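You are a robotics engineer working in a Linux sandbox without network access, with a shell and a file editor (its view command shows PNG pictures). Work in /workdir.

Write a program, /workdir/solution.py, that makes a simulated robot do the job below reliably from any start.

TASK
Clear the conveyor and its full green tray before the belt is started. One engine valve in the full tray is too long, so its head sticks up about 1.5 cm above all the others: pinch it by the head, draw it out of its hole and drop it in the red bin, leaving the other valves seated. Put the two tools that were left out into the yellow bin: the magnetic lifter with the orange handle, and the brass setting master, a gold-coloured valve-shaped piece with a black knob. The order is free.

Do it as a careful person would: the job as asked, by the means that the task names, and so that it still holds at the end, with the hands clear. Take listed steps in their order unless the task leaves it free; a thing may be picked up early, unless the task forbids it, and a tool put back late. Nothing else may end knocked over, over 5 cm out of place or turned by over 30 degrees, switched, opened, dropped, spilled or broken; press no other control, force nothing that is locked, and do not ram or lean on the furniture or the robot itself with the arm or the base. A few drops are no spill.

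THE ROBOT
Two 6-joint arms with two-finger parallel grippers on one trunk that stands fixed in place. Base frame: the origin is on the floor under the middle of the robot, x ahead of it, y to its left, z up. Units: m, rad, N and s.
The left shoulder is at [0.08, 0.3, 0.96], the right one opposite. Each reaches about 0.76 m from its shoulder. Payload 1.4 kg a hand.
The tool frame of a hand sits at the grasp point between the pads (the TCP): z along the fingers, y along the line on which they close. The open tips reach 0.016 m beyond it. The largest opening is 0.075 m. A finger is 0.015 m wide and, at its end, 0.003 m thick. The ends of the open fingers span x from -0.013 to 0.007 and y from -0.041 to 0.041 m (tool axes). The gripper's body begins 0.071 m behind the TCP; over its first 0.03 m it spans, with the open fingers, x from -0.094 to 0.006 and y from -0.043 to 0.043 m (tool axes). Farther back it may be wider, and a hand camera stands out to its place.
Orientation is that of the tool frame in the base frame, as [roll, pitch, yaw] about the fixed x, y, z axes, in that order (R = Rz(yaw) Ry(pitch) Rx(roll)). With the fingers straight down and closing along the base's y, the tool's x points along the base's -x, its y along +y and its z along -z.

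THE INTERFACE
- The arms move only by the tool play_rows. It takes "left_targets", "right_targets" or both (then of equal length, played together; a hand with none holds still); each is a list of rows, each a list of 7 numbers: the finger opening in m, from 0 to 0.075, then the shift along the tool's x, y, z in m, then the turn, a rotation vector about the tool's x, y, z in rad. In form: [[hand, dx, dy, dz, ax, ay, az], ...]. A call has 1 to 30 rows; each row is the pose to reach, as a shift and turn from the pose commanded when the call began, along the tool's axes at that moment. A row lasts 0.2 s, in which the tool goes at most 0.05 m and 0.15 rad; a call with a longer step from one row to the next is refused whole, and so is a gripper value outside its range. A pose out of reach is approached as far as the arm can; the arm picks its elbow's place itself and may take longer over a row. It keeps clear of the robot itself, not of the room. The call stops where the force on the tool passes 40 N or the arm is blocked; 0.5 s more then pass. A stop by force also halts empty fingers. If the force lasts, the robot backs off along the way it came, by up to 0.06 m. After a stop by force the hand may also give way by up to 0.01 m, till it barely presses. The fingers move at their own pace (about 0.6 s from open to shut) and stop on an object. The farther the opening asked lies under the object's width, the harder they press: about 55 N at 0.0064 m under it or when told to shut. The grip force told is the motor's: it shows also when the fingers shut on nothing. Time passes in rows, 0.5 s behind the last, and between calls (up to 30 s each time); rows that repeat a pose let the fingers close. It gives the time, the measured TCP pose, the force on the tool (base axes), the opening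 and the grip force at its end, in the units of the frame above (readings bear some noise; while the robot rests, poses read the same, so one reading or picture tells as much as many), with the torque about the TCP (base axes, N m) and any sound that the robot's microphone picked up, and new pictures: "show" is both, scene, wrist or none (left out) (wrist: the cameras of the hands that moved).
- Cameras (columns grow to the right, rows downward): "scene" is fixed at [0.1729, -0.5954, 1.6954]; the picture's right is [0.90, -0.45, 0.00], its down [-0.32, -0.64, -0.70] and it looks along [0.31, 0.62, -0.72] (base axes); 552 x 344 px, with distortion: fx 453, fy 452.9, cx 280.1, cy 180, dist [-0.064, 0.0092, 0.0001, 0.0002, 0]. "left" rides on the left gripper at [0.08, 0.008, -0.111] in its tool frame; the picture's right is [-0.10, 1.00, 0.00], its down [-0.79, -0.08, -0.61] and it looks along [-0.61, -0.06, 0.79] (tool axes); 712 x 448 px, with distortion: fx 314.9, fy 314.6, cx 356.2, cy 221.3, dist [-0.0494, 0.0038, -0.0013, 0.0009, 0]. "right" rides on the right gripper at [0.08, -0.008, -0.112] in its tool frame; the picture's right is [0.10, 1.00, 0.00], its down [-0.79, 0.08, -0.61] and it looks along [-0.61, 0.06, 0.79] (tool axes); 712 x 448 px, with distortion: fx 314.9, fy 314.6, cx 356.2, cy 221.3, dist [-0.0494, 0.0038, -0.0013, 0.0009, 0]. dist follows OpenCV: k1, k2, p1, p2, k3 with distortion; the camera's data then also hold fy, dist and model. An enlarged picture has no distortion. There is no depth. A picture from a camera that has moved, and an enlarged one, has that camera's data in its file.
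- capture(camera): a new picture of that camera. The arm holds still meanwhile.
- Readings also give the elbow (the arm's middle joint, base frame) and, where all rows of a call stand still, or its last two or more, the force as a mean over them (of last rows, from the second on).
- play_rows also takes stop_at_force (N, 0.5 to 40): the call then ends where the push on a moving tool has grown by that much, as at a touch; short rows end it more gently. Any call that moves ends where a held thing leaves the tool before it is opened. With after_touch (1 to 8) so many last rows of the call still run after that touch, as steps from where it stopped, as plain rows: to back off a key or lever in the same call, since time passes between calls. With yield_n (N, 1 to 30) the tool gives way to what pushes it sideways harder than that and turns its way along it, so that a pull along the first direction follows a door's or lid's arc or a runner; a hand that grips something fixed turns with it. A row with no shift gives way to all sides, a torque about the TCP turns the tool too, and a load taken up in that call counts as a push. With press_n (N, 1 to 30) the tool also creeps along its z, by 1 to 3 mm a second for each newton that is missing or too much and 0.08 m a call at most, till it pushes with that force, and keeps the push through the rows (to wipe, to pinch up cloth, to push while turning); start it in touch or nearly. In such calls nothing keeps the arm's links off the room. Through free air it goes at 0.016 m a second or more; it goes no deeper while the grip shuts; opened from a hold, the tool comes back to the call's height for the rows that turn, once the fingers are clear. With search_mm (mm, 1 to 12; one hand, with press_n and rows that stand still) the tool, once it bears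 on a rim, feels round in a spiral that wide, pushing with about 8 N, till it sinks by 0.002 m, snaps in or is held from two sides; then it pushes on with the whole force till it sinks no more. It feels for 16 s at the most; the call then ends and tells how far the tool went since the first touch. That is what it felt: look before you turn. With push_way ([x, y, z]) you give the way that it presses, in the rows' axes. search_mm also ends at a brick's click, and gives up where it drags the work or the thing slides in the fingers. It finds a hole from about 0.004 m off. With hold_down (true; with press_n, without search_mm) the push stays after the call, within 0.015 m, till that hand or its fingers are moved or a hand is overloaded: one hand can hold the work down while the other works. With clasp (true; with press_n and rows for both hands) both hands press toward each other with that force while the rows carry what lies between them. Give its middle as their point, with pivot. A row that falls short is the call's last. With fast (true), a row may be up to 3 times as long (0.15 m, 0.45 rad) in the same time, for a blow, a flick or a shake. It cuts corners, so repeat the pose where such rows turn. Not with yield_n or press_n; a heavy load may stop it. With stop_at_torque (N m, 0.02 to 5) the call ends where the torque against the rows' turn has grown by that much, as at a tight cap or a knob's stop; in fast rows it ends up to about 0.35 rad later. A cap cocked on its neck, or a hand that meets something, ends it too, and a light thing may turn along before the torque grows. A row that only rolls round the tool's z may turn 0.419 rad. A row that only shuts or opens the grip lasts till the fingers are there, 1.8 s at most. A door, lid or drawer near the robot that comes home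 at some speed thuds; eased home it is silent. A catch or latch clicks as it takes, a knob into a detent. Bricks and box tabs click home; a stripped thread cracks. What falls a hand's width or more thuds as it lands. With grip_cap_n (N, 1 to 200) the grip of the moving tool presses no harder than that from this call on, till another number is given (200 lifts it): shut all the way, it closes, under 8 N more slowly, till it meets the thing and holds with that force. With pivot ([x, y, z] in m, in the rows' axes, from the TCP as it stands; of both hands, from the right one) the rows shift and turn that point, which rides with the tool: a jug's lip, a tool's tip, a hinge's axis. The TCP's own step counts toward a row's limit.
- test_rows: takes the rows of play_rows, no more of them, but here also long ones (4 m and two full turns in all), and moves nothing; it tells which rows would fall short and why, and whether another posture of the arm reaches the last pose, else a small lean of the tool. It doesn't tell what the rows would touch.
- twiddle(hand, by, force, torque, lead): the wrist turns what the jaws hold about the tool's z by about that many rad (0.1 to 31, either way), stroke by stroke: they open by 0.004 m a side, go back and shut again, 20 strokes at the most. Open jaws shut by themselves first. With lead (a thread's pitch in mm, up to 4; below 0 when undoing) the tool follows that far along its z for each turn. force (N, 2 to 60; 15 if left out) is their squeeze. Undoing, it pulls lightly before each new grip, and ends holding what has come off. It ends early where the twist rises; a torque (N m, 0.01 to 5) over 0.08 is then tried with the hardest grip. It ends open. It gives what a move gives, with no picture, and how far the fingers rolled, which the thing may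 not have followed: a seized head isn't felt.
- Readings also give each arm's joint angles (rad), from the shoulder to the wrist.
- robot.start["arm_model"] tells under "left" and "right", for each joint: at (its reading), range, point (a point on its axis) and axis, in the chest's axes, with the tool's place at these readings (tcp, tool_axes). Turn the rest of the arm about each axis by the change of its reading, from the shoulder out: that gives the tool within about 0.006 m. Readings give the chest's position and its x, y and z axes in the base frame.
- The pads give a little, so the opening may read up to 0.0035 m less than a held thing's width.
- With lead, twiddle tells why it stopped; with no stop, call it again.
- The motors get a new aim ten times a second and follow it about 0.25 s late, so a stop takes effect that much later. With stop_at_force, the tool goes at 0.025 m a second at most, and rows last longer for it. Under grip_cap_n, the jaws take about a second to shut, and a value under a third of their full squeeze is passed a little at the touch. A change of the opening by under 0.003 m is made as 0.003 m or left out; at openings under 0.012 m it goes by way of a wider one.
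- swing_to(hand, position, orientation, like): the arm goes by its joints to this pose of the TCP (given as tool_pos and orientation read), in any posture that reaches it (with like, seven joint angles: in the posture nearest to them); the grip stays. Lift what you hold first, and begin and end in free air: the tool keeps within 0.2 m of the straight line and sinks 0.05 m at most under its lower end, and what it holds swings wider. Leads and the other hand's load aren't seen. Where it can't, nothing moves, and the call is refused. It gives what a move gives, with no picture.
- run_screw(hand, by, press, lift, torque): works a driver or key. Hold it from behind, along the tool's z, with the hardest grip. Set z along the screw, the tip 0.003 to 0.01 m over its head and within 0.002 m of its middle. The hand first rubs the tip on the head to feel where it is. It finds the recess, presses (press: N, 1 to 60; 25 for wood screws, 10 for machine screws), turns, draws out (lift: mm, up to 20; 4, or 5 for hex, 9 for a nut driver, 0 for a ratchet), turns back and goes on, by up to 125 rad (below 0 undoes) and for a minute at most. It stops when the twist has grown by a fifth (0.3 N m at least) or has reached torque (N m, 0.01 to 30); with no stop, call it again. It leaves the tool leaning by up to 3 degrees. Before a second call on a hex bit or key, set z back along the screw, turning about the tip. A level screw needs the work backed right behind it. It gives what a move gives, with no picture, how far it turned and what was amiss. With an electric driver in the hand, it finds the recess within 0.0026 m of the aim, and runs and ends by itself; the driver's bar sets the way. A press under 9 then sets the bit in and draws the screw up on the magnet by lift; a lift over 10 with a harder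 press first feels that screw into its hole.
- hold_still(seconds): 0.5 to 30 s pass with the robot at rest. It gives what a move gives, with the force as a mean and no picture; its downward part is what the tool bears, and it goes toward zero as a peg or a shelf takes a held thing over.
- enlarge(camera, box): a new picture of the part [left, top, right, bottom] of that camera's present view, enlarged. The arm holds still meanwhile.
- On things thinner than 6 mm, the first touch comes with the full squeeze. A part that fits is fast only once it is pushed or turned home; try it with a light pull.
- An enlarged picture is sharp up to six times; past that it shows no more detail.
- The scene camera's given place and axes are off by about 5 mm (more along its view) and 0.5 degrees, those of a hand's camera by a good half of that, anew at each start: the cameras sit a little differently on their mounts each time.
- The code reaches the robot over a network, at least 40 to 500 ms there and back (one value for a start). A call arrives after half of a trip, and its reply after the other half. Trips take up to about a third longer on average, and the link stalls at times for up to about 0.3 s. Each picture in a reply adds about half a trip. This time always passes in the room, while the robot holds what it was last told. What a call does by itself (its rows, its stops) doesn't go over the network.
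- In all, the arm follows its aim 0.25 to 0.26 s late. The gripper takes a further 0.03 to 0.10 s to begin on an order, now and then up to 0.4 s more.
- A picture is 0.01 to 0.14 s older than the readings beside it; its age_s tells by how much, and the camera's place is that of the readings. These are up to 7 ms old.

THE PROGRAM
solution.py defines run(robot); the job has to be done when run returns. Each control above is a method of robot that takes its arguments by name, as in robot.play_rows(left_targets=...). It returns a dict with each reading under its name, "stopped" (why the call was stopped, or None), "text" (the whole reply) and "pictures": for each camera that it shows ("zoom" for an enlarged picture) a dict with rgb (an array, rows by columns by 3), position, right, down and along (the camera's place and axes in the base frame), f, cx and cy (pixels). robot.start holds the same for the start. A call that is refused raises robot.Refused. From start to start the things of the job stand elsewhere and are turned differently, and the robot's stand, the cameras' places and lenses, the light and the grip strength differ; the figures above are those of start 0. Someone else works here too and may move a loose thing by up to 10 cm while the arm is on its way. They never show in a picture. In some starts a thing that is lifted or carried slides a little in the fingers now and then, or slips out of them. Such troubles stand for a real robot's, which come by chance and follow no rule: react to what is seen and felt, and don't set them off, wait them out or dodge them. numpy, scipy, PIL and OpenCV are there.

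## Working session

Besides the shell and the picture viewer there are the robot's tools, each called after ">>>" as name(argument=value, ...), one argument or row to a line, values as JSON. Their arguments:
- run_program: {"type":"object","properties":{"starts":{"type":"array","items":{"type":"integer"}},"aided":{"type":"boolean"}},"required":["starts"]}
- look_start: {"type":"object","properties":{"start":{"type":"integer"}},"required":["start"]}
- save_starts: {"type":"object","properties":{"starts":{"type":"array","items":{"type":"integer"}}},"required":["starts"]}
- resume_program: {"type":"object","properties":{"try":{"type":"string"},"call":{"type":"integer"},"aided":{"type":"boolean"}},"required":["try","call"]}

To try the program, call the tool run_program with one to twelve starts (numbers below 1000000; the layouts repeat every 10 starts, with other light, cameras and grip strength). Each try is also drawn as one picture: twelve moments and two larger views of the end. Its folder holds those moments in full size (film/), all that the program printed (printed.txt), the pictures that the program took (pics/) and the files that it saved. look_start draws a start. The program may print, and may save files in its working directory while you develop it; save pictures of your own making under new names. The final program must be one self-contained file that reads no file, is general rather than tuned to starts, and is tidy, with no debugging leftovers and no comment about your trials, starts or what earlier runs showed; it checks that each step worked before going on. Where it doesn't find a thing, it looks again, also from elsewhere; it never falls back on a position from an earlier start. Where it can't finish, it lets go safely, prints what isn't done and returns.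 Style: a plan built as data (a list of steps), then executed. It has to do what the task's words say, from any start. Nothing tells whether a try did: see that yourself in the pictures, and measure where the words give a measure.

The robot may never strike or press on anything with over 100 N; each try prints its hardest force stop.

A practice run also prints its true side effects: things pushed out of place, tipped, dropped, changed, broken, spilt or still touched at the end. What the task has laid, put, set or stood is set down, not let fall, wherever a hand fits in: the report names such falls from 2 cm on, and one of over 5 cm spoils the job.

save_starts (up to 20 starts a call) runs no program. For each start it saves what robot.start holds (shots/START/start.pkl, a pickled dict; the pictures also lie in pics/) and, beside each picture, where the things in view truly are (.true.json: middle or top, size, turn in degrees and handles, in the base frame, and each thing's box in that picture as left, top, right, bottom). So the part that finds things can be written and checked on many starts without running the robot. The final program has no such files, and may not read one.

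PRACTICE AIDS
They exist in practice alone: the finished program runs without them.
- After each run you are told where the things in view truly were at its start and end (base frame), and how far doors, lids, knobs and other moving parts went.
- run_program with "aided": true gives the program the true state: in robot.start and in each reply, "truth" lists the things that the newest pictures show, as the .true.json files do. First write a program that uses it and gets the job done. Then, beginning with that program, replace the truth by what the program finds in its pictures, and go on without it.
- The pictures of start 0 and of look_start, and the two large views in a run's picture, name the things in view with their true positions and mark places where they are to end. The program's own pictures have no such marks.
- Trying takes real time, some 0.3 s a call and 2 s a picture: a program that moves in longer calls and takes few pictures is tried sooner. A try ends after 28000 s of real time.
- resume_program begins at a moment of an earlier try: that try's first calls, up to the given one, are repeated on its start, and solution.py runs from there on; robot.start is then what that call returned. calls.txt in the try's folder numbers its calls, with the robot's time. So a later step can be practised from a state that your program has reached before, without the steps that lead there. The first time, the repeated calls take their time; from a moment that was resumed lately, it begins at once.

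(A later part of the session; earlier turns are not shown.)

```bash
cd /workdir; cat src/a_head.py src/b_vision.py
```

```text
"""Clear the conveyor: the two tools go into the yellow bin, the long valve into the red bin.

The joint readings are off by several degrees, so each hand first calibrates itself: its camera
against its own fingers, and its joints against the lattice of valve heads in the tray. Things are
found by fitting their shapes to pictures, poses are chosen by a small collision-checked search,
and every step is checked by sight or by the grip before the next one begins.
"""
import copy
from collections import namedtuple
from dataclasses import dataclass
from functools import cached_property

import cv2
import numpy as np
from scipy import ndimage
from scipy.optimize import least_squares
from scipy.spatial import cKDTree
from scipy.spatial.transform import Rotation

# ---------------------------------------------------------------- shapes (m)

BELT_Z = 0.805                        # top of the conveyor's bed
HEADS_Z = 0.929                       # rims of the seated valves' heads
HEAD_RADIUS = 0.014
HEAD_RISES = (0.006, 0.010, 0.015)    # how far a long valve may stand out
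HEAD_SPACING = 0.03312                # to the nearest heads, along the tray's diagonals
HEADS_SPAN = np.array([0.350, 0.4465])   # between the outermost heads, across and along the belt
TRAY_HALF = np.array([0.197, 0.247])
BIN_RIM = np.array([0.079, 0.0515])   # half length and half width
BIN_BASE = np.array([0.074, 0.0465])
BIN_FLOOR_Z, BIN_RIM_Z = BELT_Z + 0.004, BELT_Z + 0.060
# Strips along the conveyor: distance from its middle line, half width, top.
STRIPS = [(-0.140, 0.020, 0.820), (0.140, 0.020, 0.820),      # chains
          (-0.220, 0.012, 0.870), (0.220, 0.012, 0.870),      # guide rails
          (0.440, 0.200, 1.020)]                              # controls and fixtures behind it

# Edges of a finger that its camera sees: tool x, distance behind the pad's face, tool z.
FINGER_EDGES = np.array([[[7.0, 1.7, 13.2], [7.5, 6.4, -14.5]], [[7.5, 6.4, -14.5], [9.1, 18.9, -46.4]],
                         [[-6.5, 0.0, 15.7], [-18.0, 0.0, 2.5]], [[-18.0, 0.0, 2.5], [-38.3, 1.0, -23.2]]]) / 1000
# Its front and back outline from the tip up: tool x, thickness, tool z.
FINGER_OUTLINE = np.array([[[5, 2.5, 16], [7, 6.5, -14], [8, 19, -46], [8, 27, -68]],
                           [[-6.5, 2.5, 16], [-38, 9, -23], [-64, 18, -48], [-90, 22, -68]]]) / 1000
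WIDE_OPEN = 0.075
HEAD_OPENING = 0.044                  # fits round one head and between its neighbours
HEAD_PINCH = np.array([-0.001, 0.0, 0.0105])  # where the lowest such head lies between the pads (tool axes)
LET_GO = 0.010                        # how far the fingers open to let go
DRAW = 0.105                          # brings the long valve's tip out of its hole
UP = np.array([0.0, 0.0, 1.0])


RED, ORANGE, YELLOW, BRASS, BLACK, STEEL = range(6)      # colour classes
Part = namedtuple("Part", "start end radius colour taper", defaults=[0.0])


@dataclass(frozen=True, eq=False)
class Rod:
    """A long round thing, made of parts that are given from its tip on."""
    name: str
    parts: tuple
    grip_span: tuple                  # where along it the fingers may close
    grip_width: float
    rest_height: float                # of its middle, and its slope, when it lies on a flat
    rest_slope: float
    easy_fall: float                  # how far its higher end may well sink when it is let go

    @property
    def length(self):
        return self.parts[-1].end

    @cached_property
    def outline(self):
        """Points of the outline. Columns: the part, the place from the middle, the offset across, and at a
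        part's end the way out along the axis and how far its round face and its taper reach that way."""
        rows = []
        for k, (start, end, radius, _, taper) in enumerate(self.parts):
            rows += [(k, place, side * radius, 0, 0, 0)
                     for place in np.arange(start + taper + 0.001, end, 0.003) for side in (-1, 1)]
            for way, place, slant in ((-1, start + taper, taper), (1, end, 0)):
                covered = self.parts[k + way].radius if 0 <= k + way < len(self.parts) else -1
                rows += [(k, place, share * radius, way, radius * np.sqrt(1 - share ** 2), slant * (1 - abs(share)))
                         for share in (-0.8, -0.6, -0.4, 0, 0.4, 0.6, 0.8) if abs(share) * radius > covered + 0.001]
        return (np.array(rows) - [0, self.length / 2, 0, 0, 0, 0]).T

    def balls(self, middle, axis):
        """Centres and radii of balls that fill the thing."""
        rows = [(place, part.radius) for part in self.parts
                for place in np.arange(part.end, part.start + part.taper, -0.007)]
        places, radii = np.array(rows).T
        places = np.clip(places, 0.4 * radii, self.length - 0.4 * radii) - self.length / 2
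        return middle + places[:, None] * axis, radii


LIFTER = Rod("magnetic lifter", (Part(0, .010, .008, STEEL), Part(.010, .037, .0033, STEEL),
                                 Part(.037, .122, .0095, ORANGE, .004)), (.055, .075), .018, .009, 0.0, .008)
MASTER = Rod("brass setting master", (Part(0, .092, .0028, BRASS), Part(.092, .103, .014, BRASS, .009),
                                      Part(.103, .122, .006, BLACK)), (.055, .080), .0056, .0095, 0.108, .008)
VALVE = Rod("long valve", (Part(0, .099, .0028, STEEL), Part(.099, .110, .014, STEEL, .009)),
            (.055, .085), .0056, .0085, 0.102, .025)
BIN_COLOURS = {"red": RED, "yellow": YELLOW}


class Setback(Exception):
    """A step did not work out; it may be tried again."""


# ---------------------------------------------------------------- geometry

def unit(v):
    return v / np.maximum(np.linalg.norm(v, axis=-1, keepdims=True), 1e-9)


def dot(a, b):
    return (a * b).sum(-1)


def ramp(x, zero, one):
    return np.clip((x - zero) / (one - zero), 0, 1)


def turn(axis, angle):
    vectors = np.asarray(axis, float) * np.asarray(angle, float)[..., None]
    return Rotation.from_rotvec(vectors.reshape(-1, 3)).as_matrix().reshape(vectors.shape + (3,))


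def apply(R, v):
    return (R @ np.asarray(v, float)[..., None])[..., 0]


def inverse(R):
    return np.swapaxes(R, -1, -2)


def rotation_vector(R):
    return Rotation.from_matrix(R).as_rotvec()


def angle_about(axis, a, b):
    return np.arctan2(dot(axis, np.cross(a, b)), dot(a, b) - dot(a, axis) * dot(b, axis))


def direction(yaw, slope=0.0):
    yaw, slope = np.broadcast_arrays(yaw, slope)
    return np.stack([np.cos(yaw) * np.cos(slope), np.sin(yaw) * np.cos(slope), np.sin(slope)], -1)


def frame(x, towards_z):
    """Axes with the given x, whose z is as near as it can be to towards_z."""
    y = unit(np.cross(towards_z, x))
    return np.stack([np.broadcast_to(x, y.shape), y, np.cross(x, y)], -1)


def leaning(heading, lean, spin=0.0):
    """Tool axes: fingers down, then leant towards the heading and spun about their own line."""
    return turn(UP, heading) @ turn([0, 1, 0], np.pi - np.asarray(lean)) @ turn(UP, spin)


def to_local(points, origin, yaw):
    return (points[..., :2] - origin[:2]) @ turn(UP, yaw)[:2, :2]


def combinations(*values):
    return np.stack(np.meshgrid(*values, indexing="ij"), -1).reshape(-1, len(values))


def flat_grid(low, high, z, step):
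    xs, ys = np.arange(low[0], high[0], step), np.arange(low[1], high[1], step)
    return combinations(xs, ys, [z]).reshape(len(xs), len(ys), 3)


def search(cost, seeds, spread, rounds=8, batch=300):
    """Minimise cost over rows of parameters, by shrinking random steps from the best rows so far."""
    random = np.random.default_rng(0)
    rows = np.array(seeds, float, ndmin=2)
    costs = np.concatenate([cost(part) for part in np.array_split(rows, 1 + len(rows) // 1000)])
    for k in range(rounds):
        best = np.argsort(costs)[:max(4, 24 - 4 * k)]
        steps = random.normal(size=(batch, rows.shape[1])) * random.uniform(0.2, 1, (batch, 1))
        tried = rows[random.choice(best, batch)] + steps * spread * 0.75 ** k
        rows, costs = np.vstack([rows[best], tried]), np.concatenate([costs[best], cost(tried)])
    return rows[costs.argmin()], costs.min()


def finger_points(opening):
    """Points along both fingers' edges, in tool axes."""
    edges = np.concatenate([np.linspace(a, b, 5, endpoint=False)
                            for line in FINGER_OUTLINE for a, b in zip(line, line[1:])] + [FINGER_OUTLINE[:, -1]])
    finger = np.vstack([edges * [1, 0, 1], edges]) + np.asarray(opening)[..., None, None] * [0, 0.5, 0]
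    return finger, finger * [1, -1, 1]


def hand_balls():
    """Centres (tool axes) and radii of balls that fill the gripper's body, the wrist and the camera."""
    groups = [(combinations(np.linspace(-0.086, 0.0, 7), [-0.038, 0.038], [-0.080]), 0.009),
              (combinations([-0.086, 0.0], np.linspace(-0.025, 0.025, 5), [-0.080]), 0.009),
              (np.array([[-0.044, 0, -0.115]]), 0.040), (np.array([[-0.044, 0, -0.175]]), 0.060),
              (np.array([[0.080, 0, -0.115], [0.045, 0, -0.130]]), 0.022)]
    return np.vstack([g for g, _ in groups]), np.concatenate([np.full(len(g), r) for g, r in groups])

# ---------------------------------------------------------------- pictures

class View:
    """A picture with its camera. Pixels that show the hand itself are blind."""

    def __init__(self, picture):
        self.rgb = np.asarray(picture["rgb"], np.float32)
        self.size = np.array(self.rgb.shape[1::-1])
        self.position = np.array(picture["position"], float)
        axes = np.column_stack([picture["right"], picture["down"], picture["along"]])
        self.axes = Rotation.from_matrix(axes).as_matrix()
        self.focal = np.array([picture["f"], picture.get("fy", picture["f"])])
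        self.centre = np.array([picture["cx"], picture["cy"]])
        self.dist = np.array(picture.get("dist", np.zeros(5)), float)
        self.blind = np.zeros(self.rgb.shape[:2], np.uint8)

    def placed(self, position, axes):
        view = copy.copy(self)
        view.position, view.axes = position, axes
        return view

    def silhouette(self, solids):
        """The pixels that show the solids, each a set of corners."""
        pixels = np.zeros_like(self.blind)
        for corners in solids:
            cv2.fillConvexPoly(pixels, cv2.convexHull(np.rint(self.project(corners)).astype(np.int32)), 1)
        return pixels

    def without(self, pixels, margin):
        """The view, blind also at those pixels and so many more round them."""
        view = copy.copy(self)
        view.blind = self.blind | cv2.dilate(pixels, np.ones((2 * margin + 1,) * 2))
        for cached in ("smooth", "green", "tone", "classes"):
            vars(view).pop(cached, None)
        return view

    def distort(self, n):
        k1, k2, p1, p2, k3 = self.dist
        x, y = np.clip(n[..., 0], -2, 2), np.clip(n[..., 1], -2, 2)
        r2 = x * x + y * y
        k = 1 + r2 * (k1 + r2 * (k2 + r2 * k3))
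        return np.stack([x * k + 2 * p1 * x * y + p2 * (r2 + 2 * x * x),
                         y * k + p1 * (r2 + 2 * y * y) + 2 * p2 * x * y], -1)

    def project(self, points):
        c = (points - self.position) @ self.axes
        return self.distort(c[..., :2] / np.maximum(c[..., 2:], 1e-3)) * self.focal + self.centre

    def on_plane(self, pixels, z):
        n = target = (pixels - self.centre) / self.focal
        for _ in range(8):
            n = n + target - self.distort(n)
        rays = np.concatenate([n, np.ones_like(n[..., :1])], -1) @ self.axes.T
        return self.position + rays * (z - self.position[2]) / np.minimum(rays[..., 2:], -1e-3)

    def sample(self, image, points):
        """The image's values at the points; NaN where they are not seen."""
        pixels = self.project(points).reshape(-1, 2).astype(np.float32)
        rows = np.resize(pixels, (1 + len(pixels) // 1024, 1024, 2))
        values = cv2.remap(image, rows, None, cv2.INTER_LINEAR, borderValue=(np.nan,) * 4)
        return values.reshape((-1,) + image.shape[2:])[:len(pixels)].reshape(points.shape[:-1] + image.shape[2:])

    def sees(self, points, elevation=0.0):
        steep = unit(self.position - points)[..., 2] > np.sin(np.radians(elevation))
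        return steep & np.isfinite(self.sample(self.green, points))

    @cached_property
    def smooth(self):
        return np.where(self.blind[..., None] > 0, np.float32("nan"), cv2.GaussianBlur(self.rgb, (0, 0), 0.8))

    @cached_property
    def green(self):
        r, g, b = np.moveaxis(self.smooth, -1, 0)
        return (g - (r + b) / 2) / (g + 12)

    @cached_property
    def tone(self):
        return np.sqrt(self.smooth + 4)

    @cached_property
    def classes(self):
        """How far each pixel belongs to each colour class. Brass mirrors what is near, so any warm hue will do."""
        r, g, b = np.moveaxis(self.smooth, -1, 0)
        strength, hue = (r - b) / (r + 10), (g - b) / np.maximum(r - b, 1)
        vivid = ramp(strength, 0.36, 0.54)
        return np.stack([ramp(strength, 0.28, 0.42) * ramp(hue, 0.32, 0.22),
                         vivid * ramp(hue, 0.20, 0.28) * ramp(hue, 0.54, 0.46),
                         vivid * ramp(hue, 0.40, 0.50) * ramp(hue, 1.35, 1.10),
                         vivid * ramp(hue, 0.08, 0.20) * ramp(hue, 1.35, 1.10),
                         ramp(r / np.median(self.rgb[..., 0]), 0.85, 0.5) * ramp(strength, 0.55, 0.4),
                         ramp(self.green, 0.35, 0.22)], -1)


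def camera_offset(shots):
    """How far a hand's camera sits off its stated place, from (view in tool axes, opening) pairs."""
    lines = []
    for view, opening in shots:
        tone = cv2.GaussianBlur(np.sqrt(view.rgb + 4), (0, 0), 1.0)
        gx, gy = cv2.Sobel(tone, -1, 1, 0) / 8, cv2.Sobel(tone, -1, 0, 1) / 8
        for side in (-1, 1):
            for a, b in FINGER_EDGES:
                points = (np.linspace(a, b, 12) + [0, opening / 2, 0]) * [1, side, 1]
                ends = view.project(points[[0, -1]])
                dx, dy = unit(ends[1] - ends[0]).tolist()
                edge = np.linalg.norm(gx * dy - gy * dx, axis=2) - np.linalg.norm(gx * dx + gy * dy, axis=2)
                lines.append((view, points, np.maximum(edge, 0) / (np.abs(edge) + 0.5)))
    offset = np.zeros(3)
    for step, counts in ((0.001, (8, 8, 8)), (0.0003, (4, 4, 4))):
        steps = combinations(*(np.arange(-n, n + 1) for n in counts)) * [step, step, 2.5 * step]
        tried = offset + steps @ shots[0][0].axes.T
        fit = sum(np.nansum(view.sample(edge, points - tried[:, None]), 1) for view, points, edge in lines)
        offset = tried[fit.argmax()]
    return offset


# ---------------------------------------------------------------- the tray's lattice of heads

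@dataclass
class Lattice:
    """Where the tray has holes, or would have if it went on: one of them, and the yaw of its short side."""
    origin: np.ndarray
    yaw: float

    @property
    def steps(self):
        return HEAD_SPACING * direction(self.yaw + np.pi / 4 + np.array([0, np.pi / 2]))

    def nearest(self, points):
        return self.origin + np.round((points - self.origin) @ self.steps.T / HEAD_SPACING ** 2) @ self.steps

    def in_view(self, view, elevation):
        middle = self.nearest(np.clip(view.on_plane(view.size / 2, HEADS_Z), self.origin - 0.2, self.origin + 0.2))
        holes = middle + combinations(np.arange(-18, 19), np.arange(-18, 19)) @ self.steps
        return holes[view.sees(holes, elevation)]


def head_blobs(view):
    """Rough middles of the round, non-green patches of a head's size."""
    grid = flat_grid((0.2, -0.9), (0.95, 0.6), HEADS_Z, 0.001)
    seen = view.sees(grid, 20)
    green = np.nan_to_num(view.sample(view.green, grid))
    level = cv2.blur(cv2.dilate(cv2.blur(green, (3, 3)), np.ones((35, 35))), (15, 15))
    metal = (green < 0.5 * level) | (level < 0.12) | ~seen
    depth = cv2.GaussianBlur(cv2.distanceTransform(metal.astype(np.uint8), cv2.DIST_L2, 5), (0, 0), 2)
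    peaks = (depth == cv2.dilate(depth, np.ones((21, 21)))) & (depth > 7) & (depth < 17)
    return grid[peaks & (cv2.erode(seen.astype(np.uint8), np.ones((15, 15))) > 0)]


def largest_lattice(points):
    """The largest set of points that is a square lattice seen in perspective, and their places in it."""
    best = np.zeros(0, int), np.zeros((0, 2))
    flat, tried = points[:, :2].copy(), np.zeros(len(points), bool)
    for seed in range(len(points) if len(points) > 8 else 0):
        distances, around = cKDTree(flat).query(flat[seed], 5)
        arms = flat[around[1:]] - flat[seed]
        order = np.argsort(np.arctan2(arms[:, 1], arms[:, 0]))
        lopsided = np.abs(arms[order[:2]] + arms[order[2:]]).max() > 0.008
        if tried[seed] or lopsided or distances[1] < 0.022 or distances[4] > 0.045:
            continue
        members, places = np.r_[seed, around[1:][order]], np.array([[0., 0], [1, 0], [0, 1], [-1, 0], [0, -1]])
        for _ in range(12):
            if len(members) > 8:
                mapping = cv2.findHomography(flat[members], places)[0]
            else:
                affine = np.linalg.lstsq(np.c_[flat[members], np.ones(len(members))], places, rcond=None)[0]
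                mapping = np.vstack([affine.T, [0, 0, 1]])
            if mapping is None:
                break
            mapped = cv2.perspectiveTransform(flat[None], mapping)[0]
            whole = np.round(mapped)
            fits = (np.linalg.norm(mapped - whole, axis=1) < 0.16) & (cKDTree(places).query(whole)[0] < 2.1)
            if fits.sum() <= len(members):
                break
            members, places = np.flatnonzero(fits), whole[fits]
        tried[members] = True
        if len(members) > len(best[0]):
            best = members, places
    return best


def head_middles(view, holes, reach=0.004):
    """Fit a circle to the outline of the head over each hole: the middles, and which were found."""
    outward = direction(np.linspace(0, 2 * np.pi, 36, endpoint=False))
    radii = HEAD_RADIUS + np.arange(-reach, reach, 0.0004)
    profiles = view.sample(view.green, holes[:, None, None] + outward[:, None] * radii[:, None])
    middles, found = holes.copy(), np.zeros(len(holes), bool)
    for k, profile in enumerate(profiles):
        seen = np.isfinite(profile).all(1)
        if seen.sum() < 24:
            continue
        tray, metal = np.percentile(profile[seen].max(1), 60), np.median(profile[seen, 0])
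        first = (profile > (tray + metal) / 2).argmax(1)
        spokes = np.flatnonzero(seen & (first > 0))
        if tray - metal < 0.08 or len(spokes) < 18:
            continue
        before, after = profile[spokes, first[spokes] - 1], profile[spokes, first[spokes]]
        edge = radii[first[spokes] - 1] + 0.0004 * ((tray + metal) / 2 - before) / (after - before)
        terms, weights = np.c_[outward[spokes, :2], np.ones(len(spokes))], np.ones(len(spokes))
        for _ in range(5):
            circle = np.linalg.lstsq(terms * weights[:, None], edge * weights, rcond=None)[0]
            misfit = edge - terms @ circle
            weights = 1 / np.hypot(1, misfit / 0.0005)
        found[k] = (np.abs(misfit) < 0.001).sum() >= 17 and abs(circle[2] - HEAD_RADIUS) < 0.002
        middles[k, :2] += circle[:2]
    return middles, found


def align(view, holes, pixels):
    """The view, placed so that the pixels look at the holes."""
    def moved(x):
        return view.placed(view.position + x[:3], Rotation.from_rotvec(x[3:]).as_matrix() @ view.axes)

    def misfit(x):
        return np.r_[(moved(x).on_plane(pixels, HEADS_Z) - holes)[:, :2].ravel() / 0.0005, x[:3] / 0.02, x[3:] / 0.1]

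    return moved(least_squares(misfit, np.zeros(6), loss="soft_l1", x_scale=[0.01] * 3 + [0.05] * 3).x)


def lock_on_heads(view, lattice):
    """Place a nearly right view by the seated heads: the view and those heads, or None."""
    for reach in (0.005, 0.003):
        holes = lattice.in_view(view, 17)
        middles, found = head_middles(view, holes, reach)
        if found.sum() < 7:
            return None
        view = align(view, holes[found], view.project(middles[found]))
    return view, holes[found]


def discover_lattice(view):
    """Find the lattice with nothing known of it: the view, placed to suit, and the lattice, or None."""
    blobs = head_blobs(view)
    members, places = largest_lattice(blobs)
    if len(members) < 10:
        return None
    heads, places = blobs[members], places - np.round(places.mean(0))
    diagonal = np.angle(np.vdot((places - places.mean(0)) @ [1, 1j], (heads - heads.mean(0)) @ [1, 1j, 0]))
    holes = places @ Lattice(None, diagonal - np.pi / 4).steps
    origin = (heads - holes).mean(0)
    return align(view, origin + holes, view.project(heads)), Lattice(origin, diagonal % (np.pi / 2) - np.pi / 4)


def standing_out(view, holes):
    """Per hole: how much better a raised head's outline fits than a seated one's; NaN where it is not seen."""
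    outward = direction(np.linspace(0, 2 * np.pi, 36, endpoint=False))
    centres = holes[:, None, None] + np.array([0, *HEAD_RISES])[:, None, None] * UP
    inside, outside = (view.sample(view.green, centres + (HEAD_RADIUS + margin) * outward)
                       for margin in (-0.0015, 0.0015))
    fit = (outside - inside).mean(-1)
    around = np.nan_to_num(fit[cKDTree(holes).query(holes, 9)[1], 0], nan=fit[np.isfinite(fit)].max(initial=0))
    return (fit[:, 1:].max(1) - np.maximum(fit[:, 0], 0)) / np.maximum(np.median(around, 1), 0.1)


# ---------------------------------------------------------------- bins and rods

def outline_evidence(view, points, outward, colours):
    """How well each point shows as the sharp edge of a patch of its colour; NaN where it is not seen."""
    inside, outside = (view.sample(view.classes, points + k * outward)[:, np.arange(len(colours)), colours]
                       for k in (-1, 1))
    tones = view.sample(view.tone, np.stack([points + k * outward for k in (-1, 1, 2.5)]))
    across, beyond = np.linalg.norm(np.diff(tones, axis=0), axis=-1)
    step = np.maximum(across - np.nan_to_num(beyond), 0)
    return inside * (0.5 * (1 - outside) + (0.5 + 0.5 * outside) * step / (step + 0.7))


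def agreement(evidence, piece, unseen=0.2):
    """How well an outline shows as a whole, from 0 to 1: each of its pieces has to."""
    members = np.unique(piece)[:, None] == piece
    means = np.nan_to_num(evidence, nan=unseen) @ members.T / members.sum(1)
    return np.exp(np.average(np.log(means + 0.05), 1, members.sum(1) ** 0.7)) - 0.05


def bin_evidence(view, colour, poses, margin):
    """Per pose (x, y, yaw): how well the bin's rim shows."""
    places = np.vstack([combinations(np.linspace(-0.85, 0.85, 10), [-1, 1], [0]),
                        combinations([-1, 1], np.linspace(-0.75, 0.75, 8), [0])])
    axes = inverse(turn(UP, poses[:, 2]))
    rim = np.c_[poses[:, :2], np.full(len(poses), BIN_RIM_Z)][:, None] + places * [*BIN_RIM, 0] @ axes
    found = outline_evidence(view, rim, margin * np.trunc(places) @ axes, np.full(len(places), colour))
    return agreement(found, np.trunc(places) @ [1, 2, 0])


def fit_bin(view, colour, corners, known=None):
    """The bin's best pose within the corners, rather near the known one, and how well it shows there."""
    grid = flat_grid(corners.min(0), corners.max(0), BIN_RIM_Z - 0.015, 0.008)
    cover = cv2.blur(np.nan_to_num(view.sample(view.classes, grid)[..., colour]), (6, 6))
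    places = grid.reshape(-1, 3)[np.argsort(-cover.ravel())[:300]]
    seeds = [[x, y, yaw] for x, y, _ in places for yaw in np.radians(np.arange(0, 180, 12))]

    def cost(poses):
        moved = 0 if known is None else np.linalg.norm((poses - known) * [1, 1, 0.07], axis=1)
        return (0.15 * ramp(moved, 0, 0.04) - 0.3 * bin_evidence(view, colour, poses, 0.006)
                - 0.7 * bin_evidence(view, colour, poses, 0.002))

    pose, _ = min((search(cost, rows, [0.01, 0.01, 0.12], rounds=10, batch=150)
                   for rows in (seeds, known) if rows is not None), key=lambda option: option[1])
    return pose, bin_evidence(view, colour, pose[None], 0.002)[0]


def rod_evidence(view, rod, poses):
    """Per pose (x, y, z, yaw, slope): how well the rod's parts show, each by its sides and ends."""
    part, place, offset, way, face, taper = rod.outline
    axis = direction(poses[:, 3], poses[:, 4])[:, None]
    centres = poses[:, None, :3] + place[:, None] * axis
    sight = unit(centres - view.position)
    across = unit(np.cross(axis, sight))
    onward = way[:, None] * np.cross(sight, across)
    reach = np.maximum(face * np.abs(dot(axis, sight)), taper * np.abs(dot(axis, onward)))
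    margin = np.maximum(0.0012, 1.6 * np.linalg.norm(poses[:, :3] - view.position, axis=1) / view.focal[0])
    outward = margin[:, None, None] * (1.3 * onward + (np.sign(offset) * (way == 0))[:, None] * across)
    found = outline_evidence(view, centres + offset[:, None] * across + reach[..., None] * onward, outward,
                             [rod.parts[int(k)].colour for k in part])
    return agreement(found, 4 * part + np.where(way, 2 + (way > 0), offset > 0)) * ramp(margin, 0.0034, 0.0026)


def rod_seeds(view, rod, corners, support):
    """Poses of the rod lying on the support, wherever the picture has lines of its colour."""
    grid = flat_grid(corners.min(0), corners.max(0), support + rod.rest_height, 0.001)
    tone = view.sample(view.tone, grid)
    gx, gy = np.nan_to_num(np.gradient(tone, axis=(0, 1)))
    twice = ((gx + 1j * gy) ** 2).sum(-1)
    twice = ndimage.gaussian_filter(twice / (np.abs(twice) + 0.1), 2 + 500 * rod.grip_width / 2)[::3, ::3]
    grid, colour = grid[::3, ::3], max(rod.parts, key=lambda part: part.end - part.start).colour
    weight = (np.abs(twice) * np.nan_to_num(view.sample(view.classes, grid)[..., colour])).ravel()
    best = np.argsort(-weight)[:np.clip((weight > 0.04).sum(), 1, 2500)]
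    places, yaws = grid.reshape(-1, 3)[best], np.angle(twice).ravel()[best] / 2
    return np.vstack([np.c_[places, yaws + k * np.pi / 2, np.full(len(best), rod.rest_slope)] for k in (-1, 1)])


def fit_rod(view, rod, seeds, spread=(0.004, 0.004, 0, 0.08, 0), prior=lambda poses: 0):
    """The rod's best pose near the seeds, and how well it shows there."""
    pose, _ = search(lambda poses: prior(poses) - rod_evidence(view, rod, poses), seeds, spread, rounds=10)
    return pose, rod_evidence(view, rod, pose[None])[0]
```

```bash
cd /workdir; cat src/c_arm.py src/d_cell.py
```

```text
# ---------------------------------------------------------------- the robot

class Arm:
    """Kinematics of one arm, for whole batches of poses."""

    def __init__(self, start, side):
        model, chest = start["arm_model"][side], np.array(start["chest axes"])
        self.used = np.linalg.norm(model["axis"], axis=1) > 0.5
        self.rest, self.limits, points, axes = (np.array(model[key])[self.used]
                                                for key in ("at", "range", "point", "axis"))
        self.points, self.axes = points @ chest + start["chest position"], unit(axes @ chest)
        self.tcp = model["tcp"] @ chest + start["chest position"]
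        self.tool = Rotation.from_matrix((model["tool_axes"] @ chest).T).as_matrix()
        self.wrist = self.points[5] + dot(self.points[4] - self.points[5], self.axes[5]) * self.axes[5]
        self.upper_arm, self.forearm = self.points[2] - self.points[1], self.points[3] - self.points[2]
        self.bend = angle_about(self.axes[1], self.upper_arm, self.forearm)
        self.limits += np.outer([0.07, 0.07, 0.07, 0.19, 0.19, 0.12], [1, -1])   # the wrist's readings err most
        self.limits[2, 0] = self.rest[2] - self.bend + 0.45      # the elbow never goes quite straight

    def forward(self, joints, count=6):
        """The TCP and tool axes; with a smaller count, a point on the joint that follows so many."""
        R, t = np.eye(3), np.zeros(3)
        for k in range(count):
            step = turn(self.axes[k], joints[..., k] - self.rest[k])
            R, t = R @ step, t + apply(R, self.points[k] - apply(step, self.points[k]))
        return t + apply(R, self.tcp if count == 6 else self.points[count]), R @ self.tool

    def solve(self, p, R):
        """Joints for a pose, elbow up. Out of reach, the elbow's angle falls below its limit."""
        swivel, pitch, _, _, tilt, roll = self.axes
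        change = R @ self.tool.T
        wrist = p + apply(change, self.wrist - self.tcp) - self.points[0]
        first = angle_about(swivel, self.wrist - self.points[0], wrist)
        back = turn(swivel, -first)
        change, wrist = back @ change, apply(back, wrist) + self.points[0]
        pointing, square = apply(change, roll), angle_about(tilt, pitch, roll)
        fifth = np.sign(square) * np.arccos(np.clip(dot(pointing, pitch), -1, 1)) - square
        pitched = angle_about(pitch, apply(turn(tilt, fifth), roll), pointing)
        sixth = angle_about(roll, tilt, apply(inverse(turn(pitch, pitched) @ turn(tilt, fifth)) @ change, tilt))
        span = wrist - apply(turn(pitch, pitched), self.wrist - self.points[3]) - self.points[1]
        a, b = np.linalg.norm([self.upper_arm, self.forearm], axis=1)
        cosine = (dot(span, span) - a * a - b * b) / (2 * a * b)
        third = np.arccos(np.clip(cosine, -1, 1)) - np.maximum(cosine - 1, 0) - self.bend
        second = angle_about(pitch, self.upper_arm + apply(turn(pitch, third), self.forearm), span)
        return self.rest + np.stack([first, second, third, pitched - second - third, fifth, sixth], -1)

    def strain(self, joints):
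        """By how much the joints pass their working range."""
        return np.abs(joints - np.clip(joints, *self.limits.T)).sum(-1)

    def raised(self, joints, height):
        """Joints that lift the tool by about the height. The elbow keeps its angle, so they are in reach."""
        radius = np.linalg.norm((self.forward(joints, 3)[0] - self.points[0])[..., :2], axis=-1)
        lifted = joints + (height / radius)[..., None] * [0, -1, 0, 1, 0, 0]
        lifted[..., 3] = np.minimum(lifted[..., 3], np.maximum(joints[..., 3], self.limits[3, 1]))
        return lifted


@dataclass
class Load:
    """A rod in the fingers: its middle and axis in tool axes, and the opening that holds it."""
    rod: Rod
    middle: np.ndarray
    axis: np.ndarray
    width: float


class Hand:
    """An arm with its gripper and camera. Its poses are true ones: the readings, corrected."""

    def __init__(self, robot, side):
        self.robot, self.side, self.reading = robot, side, robot.start
        self.arm = Arm(robot.start, side)
        self.home = np.clip(self.joints, *self.arm.limits.T)
        self.asked, self.load = WIDE_OPEN, None
        self.offsets, self.shift, self.calibrated = np.zeros(6), np.zeros(3), False
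        p, R = self.read("tool_pos"), Rotation.from_euler("xyz", self.read("orientation")).as_matrix()
        camera = View(robot.start["pictures"][side])
        self.camera = camera.placed((camera.position - p) @ R, R.T @ camera.axes)

    def read(self, name):
        return np.array(self.reading[f"{self.side}_{name}"])

    @property
    def joints(self):
        return self.read("joint angles")[self.arm.used]

    @property
    def opening(self):
        return float(self.read("opening"))

    def pose(self, joints=None, count=6):
        p, R = self.arm.forward((self.joints if joints is None else joints) + self.offsets, count)
        return p + self.shift, R

    def solve(self, p, R):
        return self.arm.solve(p - self.shift, R) - self.offsets

    def balls(self, joints, opening, load=None):
        """Centres and radii of balls that stand for the forearm, the hand and its load."""
        p, R = self.pose(joints)
        groups = [(finger, np.zeros(finger.shape[-2])) for finger in finger_points(opening)] + [hand_balls()]
        if load:
            groups.append(load.rod.balls(load.middle, load.axis))
        groups = [(p[..., None, :] + points @ inverse(R), radii) for points, radii in groups]
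        groups.append((np.linspace(self.pose(joints, 2)[0], self.pose(joints, 3)[0], 5, axis=-2), np.full(5, 0.04)))
        return np.concatenate([points for points, _ in groups], -2), np.concatenate([radii for _, radii in groups])

    def play(self, steps, **options):
        """Play shifts and turns; a stop or a lost load is a setback."""
        rows = [[self.asked, *map(float, step)] for step in steps]
        try:
            self.reading = self.robot.play_rows(**{f"{self.side}_targets": rows}, **options)
        except self.robot.Refused as refusal:
            raise Setback(f"the {self.side} arm refused a move: {refusal}")
        if self.load and self.opening < max(0.001, self.load.width - 0.012):
            name, self.load = self.load.rod.name, None
            raise Setback(f"the {name} slipped out of the fingers")
        if self.reading["stopped"]:
            raise Setback(self.reading["stopped"])

    def follow(self, path, step=0.03):
        """Go through rows of joints. Rows are taken from the measured pose, so any lag is made up."""
        rows = []
        for a, b in zip([self.joints, *path], path):
            p, R = self.arm.forward(np.linspace(a, b, 11))
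            shifts, turns = np.diff(p, axis=0), rotation_vector(inverse(R[:-1]) @ R[1:])
            effort = max(np.linalg.norm(shifts, axis=1).max() / step, np.linalg.norm(turns, axis=1).max() / 0.1)
            rows += list(np.linspace(a, b, 2 + int(10 * effort))[1:])
        for part in np.array_split(rows, 1 + len(rows) // 26):
            (p0, R0), (p, R) = self.arm.forward(self.joints), self.arm.forward(part)
            self.play(np.c_[(p - p0) @ R0, rotation_vector(R0.T @ R)])
            if np.linalg.norm(self.arm.forward(self.joints)[0] - p[-1]) > 0.04:
                raise Setback(f"the {self.side} arm fell short of its aim")

    def settle(self, goal, within=0.002):
        """Go to near joints, then nudge on against their friction till the tool is there."""
        self.follow([goal], step=0.01)
        (p, R), pushed = self.pose(goal), np.zeros(3)
        for _ in range(5):
            here, axes = self.pose()
            pushed += 0.7 * (p - here)
            miss = max(np.linalg.norm(p - here), 0.1 * np.linalg.norm(rotation_vector(axes.T @ R)))
            if miss < within or np.linalg.norm(pushed) > 0.016:
                break
            self.follow([0.3 * self.joints + 0.7 * goal])
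        if np.linalg.norm(p - self.pose()[0]) > within + 0.007:
            raise Setback(f"something is in the {self.side} hand's way")

    def grip(self, opening):
        self.asked = float(np.clip(opening, 0, WIDE_OPEN))
        self.play(np.zeros((3, 6)))

    def mounted(self, view, joints=None):
        """The view, placed where the camera is at those joints."""
        p, R = self.pose(joints)
        return view.placed(p + R @ self.camera.position, R @ self.camera.axes)

    def look(self):
        self.play(np.zeros((1, 6)), show="wrist")
        view = View(self.reading["pictures"][self.side]).placed(self.camera.position, self.camera.axes)
        body = combinations([-0.094, 0.006], np.linspace(-0.05, 0.05, 5), [-0.068, -0.1])
        return self.mounted(view.without(view.silhouette([*finger_points(self.opening), body]), 5))

    def check_load(self, view):
        """Fit the load between the fingers anew, since it may have slid."""
        load, flat = self.load, turn([1, 0, 0], -np.pi / 2)       # lays the plane between the pads level
        held = np.r_[flat @ load.middle, np.arctan2(load.axis[2], load.axis[0]), 0]
        pinch = held[:3] + dot(HEAD_PINCH - load.middle, load.axis) * (flat @ load.axis)

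        def prior(poses):
            astray = np.cross(pinch - poses[:, :3], direction(poses[:, 3]))[:, 2]
            return 0.02 * (astray / 0.004) ** 2 + 0.03 * np.linalg.norm((poses - held) / [.01, .01, 1, .15, 1], axis=1)

        view = view.placed(flat @ self.camera.position, flat @ self.camera.axes)
        pose, fit = fit_rod(view, load.rod, held, (0.012, 0.012, 0, 0.25, 0), prior)
        if fit > 0.35:
            load.middle, load.axis = pose[:3] @ flat, direction(pose[3]) @ flat

    def fit_offsets(self, sightings, tray):
        """Fit the joints' offsets to (joints, view, lattice as that view has it) sightings; gives the misfit."""
        def misfit(x, count):
            self.offsets, self.shift = x[:6], x[6:]
            errors = [x[:6] / np.radians([0.5, 0.6, 0.6, 4, 4, 4]),
                      (self.pose(self.home)[0] - self.arm.forward(self.home)[0]) / [0.03, 0.03, 0.008]]
            for joints, view, lattice in sightings[:count]:
                expected, spin = self.mounted(view, joints), turn(UP, tray.yaw - lattice.yaw)
                hole = expected.position + spin @ (lattice.origin - view.position)
                errors += [(hole - tray.nearest(hole)) / 0.0015,
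                           rotation_vector(spin @ view.axes @ expected.axes.T) / 0.005]
            return np.concatenate(errors)

        x = np.zeros(9)
        for count in range(1, len(sightings) + 1):
            x = least_squares(misfit, x, args=[count], x_scale=0.01).x
        return np.sqrt(np.mean(misfit(x, len(sightings))[9:] ** 2))


# ---------------------------------------------------------------- the conveyor, and poses that keep clear of it

def box_distance(points, box, half, top, hollow=False):
    """Distance to an upright block that stands at (x, y, yaw); if hollow, to the walls of such a bin."""
    beyond, above = np.abs(to_local(points, box, box[2])) - half, points[..., 2] - top
    side = np.linalg.norm(np.maximum(beyond, 0), axis=-1) + np.minimum(beyond.max(-1), 0)
    if hollow:
        side = np.abs(side - 0.1 * np.minimum(above, 0))
    return np.hypot(np.maximum(side, 0), np.maximum(above, 0)) + np.minimum(np.maximum(side, above), 0)


def bin_corners(pose):
    signs = combinations([-1, 0, 1], [-1, 0, 1], [0])
    corners = np.vstack([signs * [*BIN_RIM, 0] + BIN_RIM_Z * UP, signs * [*BIN_BASE, 0] + BELT_Z * UP])
    return apply(turn(UP, pose[2]), corners) + [*pose[:2], 0]


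def rod_corners(rod, pose):
    widest = max(part.radius for part in rod.parts)
    box = combinations([-1, 1], [-1, 1], [-0.7, 0.7]) * [rod.length / 2, widest, widest]
    return pose[:3] + box @ frame(direction(*pose[3:]), UP).T


def apart(rod, first, second):
    """How far apart the rod's ends are in two poses."""
    swing = rod.length / 2 * (direction(*first[3:]) - direction(*second[3:]))
    return max(np.linalg.norm(first[:3] - second[:3] + side * swing) for side in (-1, 1))


class Cell:
    """What is known of the conveyor. All cameras are brought to agree on where the tray is."""

    def __init__(self, lattice, corner):
        self.lattice = lattice
        self.corner = corner          # the tray's outermost hole, by the robot and the bins
        self.tray = np.r_[self.point(*HEADS_SPAN / [2, -2])[:2], lattice.yaw]
        self.bins = {}                # colour: (x, y, yaw)
        self.lying = {}               # rod: (x, y, z, yaw, slope)

    def point(self, across, along, z=HEADS_Z):
        """A place given from the corner."""
        return np.r_[(self.corner + turn(UP, self.lattice.yaw) @ [across, along, 0])[:2], z]

    @property
    def belt(self):
        """The corners of the conveyor's free stretch, between its rails."""
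        return np.array([self.point(across, along, BELT_Z) for across in (-0.01, 0.36) for along in (0.02, 0.72)])

    @property
    def holes(self):
        holes = self.corner + combinations(*[np.arange(-20, 21)] * 2) @ self.lattice.steps
        return holes[self.has_hole(holes)]

    def holder(self, rod):
        """The colour of the bin that the rod lies in, if any."""
        return next((colour for colour, pose in self.bins.items()
                     if box_distance(self.lying[rod][:3], pose, BIN_BASE, BIN_RIM_Z) < 0), None)

    def resting_places(self, view, rod):
        """Where the rod may lie: the view of that place alone, its corners, its height and its bounds."""
        others = [rod_corners(other, pose) for other, pose in self.lying.items() if other is not rod]
        view = view.without(view.silhouette(others), 1)
        bins = [bin_corners(pose) for pose in self.bins.values()]
        middle = np.r_[self.belt.mean(0)[:2], self.tray[2]]
        yield view.without(view.silhouette(bins), 3), self.belt, BELT_Z, (middle, (0.205, 0.4))
        for corners, pose in zip(bins, self.bins.values()):
            yield view.without(1 - view.silhouette([corners[:9]]), 6), corners[9:], BIN_FLOOR_Z, (pose, BIN_BASE)

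    def has_hole(self, points):
        return (np.abs(to_local(points, self.tray, self.tray[2])) < HEADS_SPAN / 2 + 0.01).all(-1)

    def miscount(self, views):
        """The shift by whole holes that makes the heads in the views fill the tray best."""
        shifts, votes = combinations(np.arange(-3, 4), np.arange(-3, 4)) @ self.lattice.steps, 0
        for view in views:
            holes = self.lattice.in_view(view, 20)
            filled = head_middles(view, holes)[1] - 1.0 * (view.sample(view.green, holes) > 0.25) - 0.1
            votes = votes + self.has_hole(holes + shifts[:, None]) @ filled
        return shifts[(votes - dot(shifts, shifts) / 0.02 ** 2).argmax()]

    def clearance(self, points, support=0.0, ignore=None):
        """Distance to the nearest thing that rises above the support."""
        blocks = [(np.r_[self.point(HEADS_SPAN[0] / 2 + place, 0)[:2], self.tray[2]], (half, 2.0), top)
                  for place, half, top in STRIPS]
        trays = self.point(HEADS_SPAN[0] / 2, TRAY_HALF[1] - HEADS_SPAN[1] / 2 - 1)
        blocks.append((np.r_[trays[:2], self.tray[2]], (TRAY_HALF[0], 1.0), HEADS_Z + 0.002))
        blocks += [(pose[[0, 1, 3]], (rod.length / 2, 0.009), pose[2] + 0.010)
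                   for rod, pose in self.lying.items() if rod is not ignore]
        distances = [box_distance(points, *block) for block in blocks if block[2] > support + 0.003]
        distances += [box_distance(points, pose, BIN_RIM, BIN_RIM_Z, hollow=True) for pose in self.bins.values()]
        return np.min(distances + ([] if support else [points[..., 2] - BELT_Z]), 0)

    def gap(self, hand, joints, opening, load=None, **options):
        points, radii = hand.balls(joints, opening, load)
        return (self.clearance(points, **options) - radii).min(-1)

    def trouble(self, hand, joints, opening, margin, heights=(0.0,), load=None, **options):
        """A cost for poses that are out of reach, or too near things there or on the way up from there."""
        gaps = [self.gap(hand, hand.arm.raised(joints, height), opening, load, **options) for height in heights]
        spare = np.min(gaps, 0) - margin
        return 100 * hand.arm.strain(joints) + 1000 * np.maximum(-spare, 0) + 3 * ramp(spare, 0.02, 0) ** 2


WAY_UP = (0.0, 0.015, 0.035, 0.06)
POSTURES = combinations(np.radians(np.arange(-90, 91, 30)), np.radians([5, 20, 35, 50, 65]),
                        np.radians(np.arange(-150, 151, 30)))      # heading, lean, spin


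def plan_route(cell, hand, goal):
    """Joints to pass through: up as far as is needed, across, and down to the goal."""
    def route(heights):
        return [hand.arm.raised(hand.joints, heights[0]), hand.arm.raised(goal, heights[1]), goal]

    opening, best = max(hand.opening, hand.asked), (-1, None)
    for heights in sorted(combinations(*[[0, 0.04, 0.08, 0.13, 0.2]] * 2), key=sum):
        corners = route(heights)
        gap = cell.gap(hand, np.linspace(*corners[:2], 30), opening, hand.load).min()
        if gap > (0.02 if hand.calibrated else 0.05):
            return corners
        best = max(best, (gap, corners), key=lambda option: option[0])
    if best[0] < 0.01:
        raise Setback(f"the {hand.side} arm has no clear way")
    return best[1]


def plan_look(cell, hand, target, distance, roll=None):
    """Joints from which the hand's camera sees the target from above, and clear of the fingers."""
    ray = hand.camera.axes @ unit(np.array([0, -0.4, 1]))

    def joints_for(rows):
        R = leaning(*rows[:, :3].T)
        return hand.solve(target - apply(R, hand.camera.position + rows[:, 3:] * ray), R)

    def cost(rows):
        joints = joints_for(rows)
        twist = 0.1 * (joints[:, 5] - hand.joints[5]) ** 2 if roll is None else 20 * (joints[:, 5] - roll) ** 2
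        return (cell.trouble(hand, joints, WIDE_OPEN, 0.025 if hand.calibrated else 0.06) + twist
                + 6 * (1 + apply(leaning(*rows[:, :3].T), ray)[:, 2]) + ((rows[:, 3] - distance) / 0.06) ** 2)

    row, worth = search(cost, np.c_[POSTURES, np.full(len(POSTURES), distance)], [0.3, 0.2, 0.3, 0.04], batch=120)
    if worth > 15:
        raise Setback(f"the {hand.side} hand cannot get a view")
    return joints_for(row[None])[0]


def grasp_pose(rod, pose, rows):
    """The tool's pose for rows of (place along the rod, depth, pitch, roll, side, opening)."""
    axis = direction(pose[3], pose[4])
    along = np.sign(rows[..., 4:5]) * axis
    R = turn(axis, rows[..., 3]) @ frame(along, -UP) @ turn([0, 1, 0], rows[..., 2])
    pinch = pose[:3] + (rows[..., :1] - rod.length / 2) * axis
    return pinch + 0.001 * R[..., 0] - rows[..., 1:2] * R[..., 2], R


def plan_grasp(cell, hand, rod, side):
    """How to take a lying rod (see grasp_pose) with the camera on the given side, and the cost of that."""
    pose = cell.lying[rod]
    support = pose[2] - rod.rest_height
    low = [rod.grip_span[0], 0.004, -0.7, -1.0, side, rod.grip_width + 0.012]
    high = [rod.grip_span[1], 0.0125, 0.7, 1.0, side, rod.grip_width + 0.030]

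    def cost(rows):
        rows = np.clip(rows, low, high)
        joints = hand.solve(*grasp_pose(rod, pose, rows))
        points, radii = hand.balls(joints, rows[:, 5])
        sunk = np.maximum(support + 0.001 - (points[..., 2] - radii).min(1), 0)
        unusual = (rows - [np.mean(rod.grip_span), 0.006, 0, 0, side, high[5]]) / [0.015, 0.003, 0.3, 0.5, 1, 0.012]
        return (cell.trouble(hand, joints, rows[:, 5], 0.007, WAY_UP, support=support, ignore=rod)
                + 2000 * sunk + dot(unusual, unusual))

    seeds = combinations(rod.grip_span, [0.009], np.linspace(-0.6, 0.6, 5), np.linspace(-0.9, 0.9, 9), [side],
                         [low[5], high[5]])
    row, worth = search(cost, seeds, [0.008, 0.002, 0.2, 0.2, 0, 0.008], batch=100)
    return np.clip(row, low, high), worth


def release_pose(load, place, rows):
    """The tool's pose for rows of (heading, lean, spin, along and across the place, height over its floor)."""
    R = leaning(*rows.T[:3])
    centres, radii = load.rod.balls(load.middle, load.axis)
    lowest = ((centres @ inverse(R))[..., 2] - radii).min(-1)
    flat = apply(turn(UP, place[2])[:2, :2], rows[..., 3:5]) + place[:2] - apply(R, load.middle)[..., :2]
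    return np.concatenate([flat, (BIN_FLOOR_Z + 0.003 + np.abs(rows[..., 5]) - lowest)[..., None]], -1), R


def plan_release(cell, hand, load, place, roll, like=None):
    """How to lay the load down at a bin's place (see release_pose), and the cost of that."""
    opening = load.width + LET_GO
    centres, _ = load.rod.balls(load.middle, load.axis)
    ends = centres[np.argsort(centres @ load.axis)[[0, -1]]]
    spread = np.array([0.3, 0.2, 0.3, 0.012, 0.015, 0.006])

    def cost(rows):
        p, R = release_pose(load, place, rows)
        joints, carried = hand.solve(p, R), p[:, None] + ends @ inverse(R)
        points, sizes = hand.balls(joints, opening)
        sunk = np.maximum(BIN_FLOOR_Z + 0.005 - (points[..., 2] - sizes).min(1), 0)
        lower, higher = np.take_along_axis(carried, np.argsort(carried[..., 2:], 1), 1).swapaxes(0, 1)
        landed = np.stack([lower, lower + (load.rod.length - 0.004) * unit((higher - lower) * [1, 1, 0])])
        outside = np.maximum(box_distance(landed, place, BIN_BASE - 0.011, 2.0), 0).max(0)
        change = 0.3 * (joints[:, 5] - roll) ** 2 + (0 if like is None else (((rows - like) / spread) ** 2).sum(1))
        return (cell.trouble(hand, joints, opening, 0.007, WAY_UP, load, support=BELT_Z) + 1000 * (sunk + outside)
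                + ((higher[:, 2] - BIN_FLOOR_Z - 0.012) / load.rod.easy_fall) ** 2 + change)

    seeds = np.c_[POSTURES, np.zeros((len(POSTURES), 3))]
    return search(cost, seeds if like is None else np.vstack([seeds, like]), spread, rounds=12, batch=150)


def plan_draw(cell, hand, head):
    """The tool's pose that pinches the head, upright enough and in reach all the way up."""
    def tool_pose(rows):
        R = leaning(*rows.T)
        return head - apply(R, HEAD_PINCH), R

    def cost(rows):
        p, R = tool_pose(rows)
        off_row = (rows[:, 0] - cell.tray[2] + np.pi / 4) % (np.pi / 2) - np.pi / 4
        return (cell.trouble(hand, hand.solve(p, R), HEAD_OPENING, 0.01, support=HEADS_Z)
                + 100 * hand.arm.strain(hand.solve(p + DRAW * UP, R))
                + (off_row / 0.2) ** 2 + ((rows[:, 1] - 0.45) / 0.3) ** 2)

    row, worth = search(cost, np.unique(POSTURES[:, :2], axis=0), [0.15, 0.15], batch=60)
    if worth > 10:
        raise Setback("the long valve is out of reach")
    p, R = tool_pose(row[None])
    return p[0], R[0]
```

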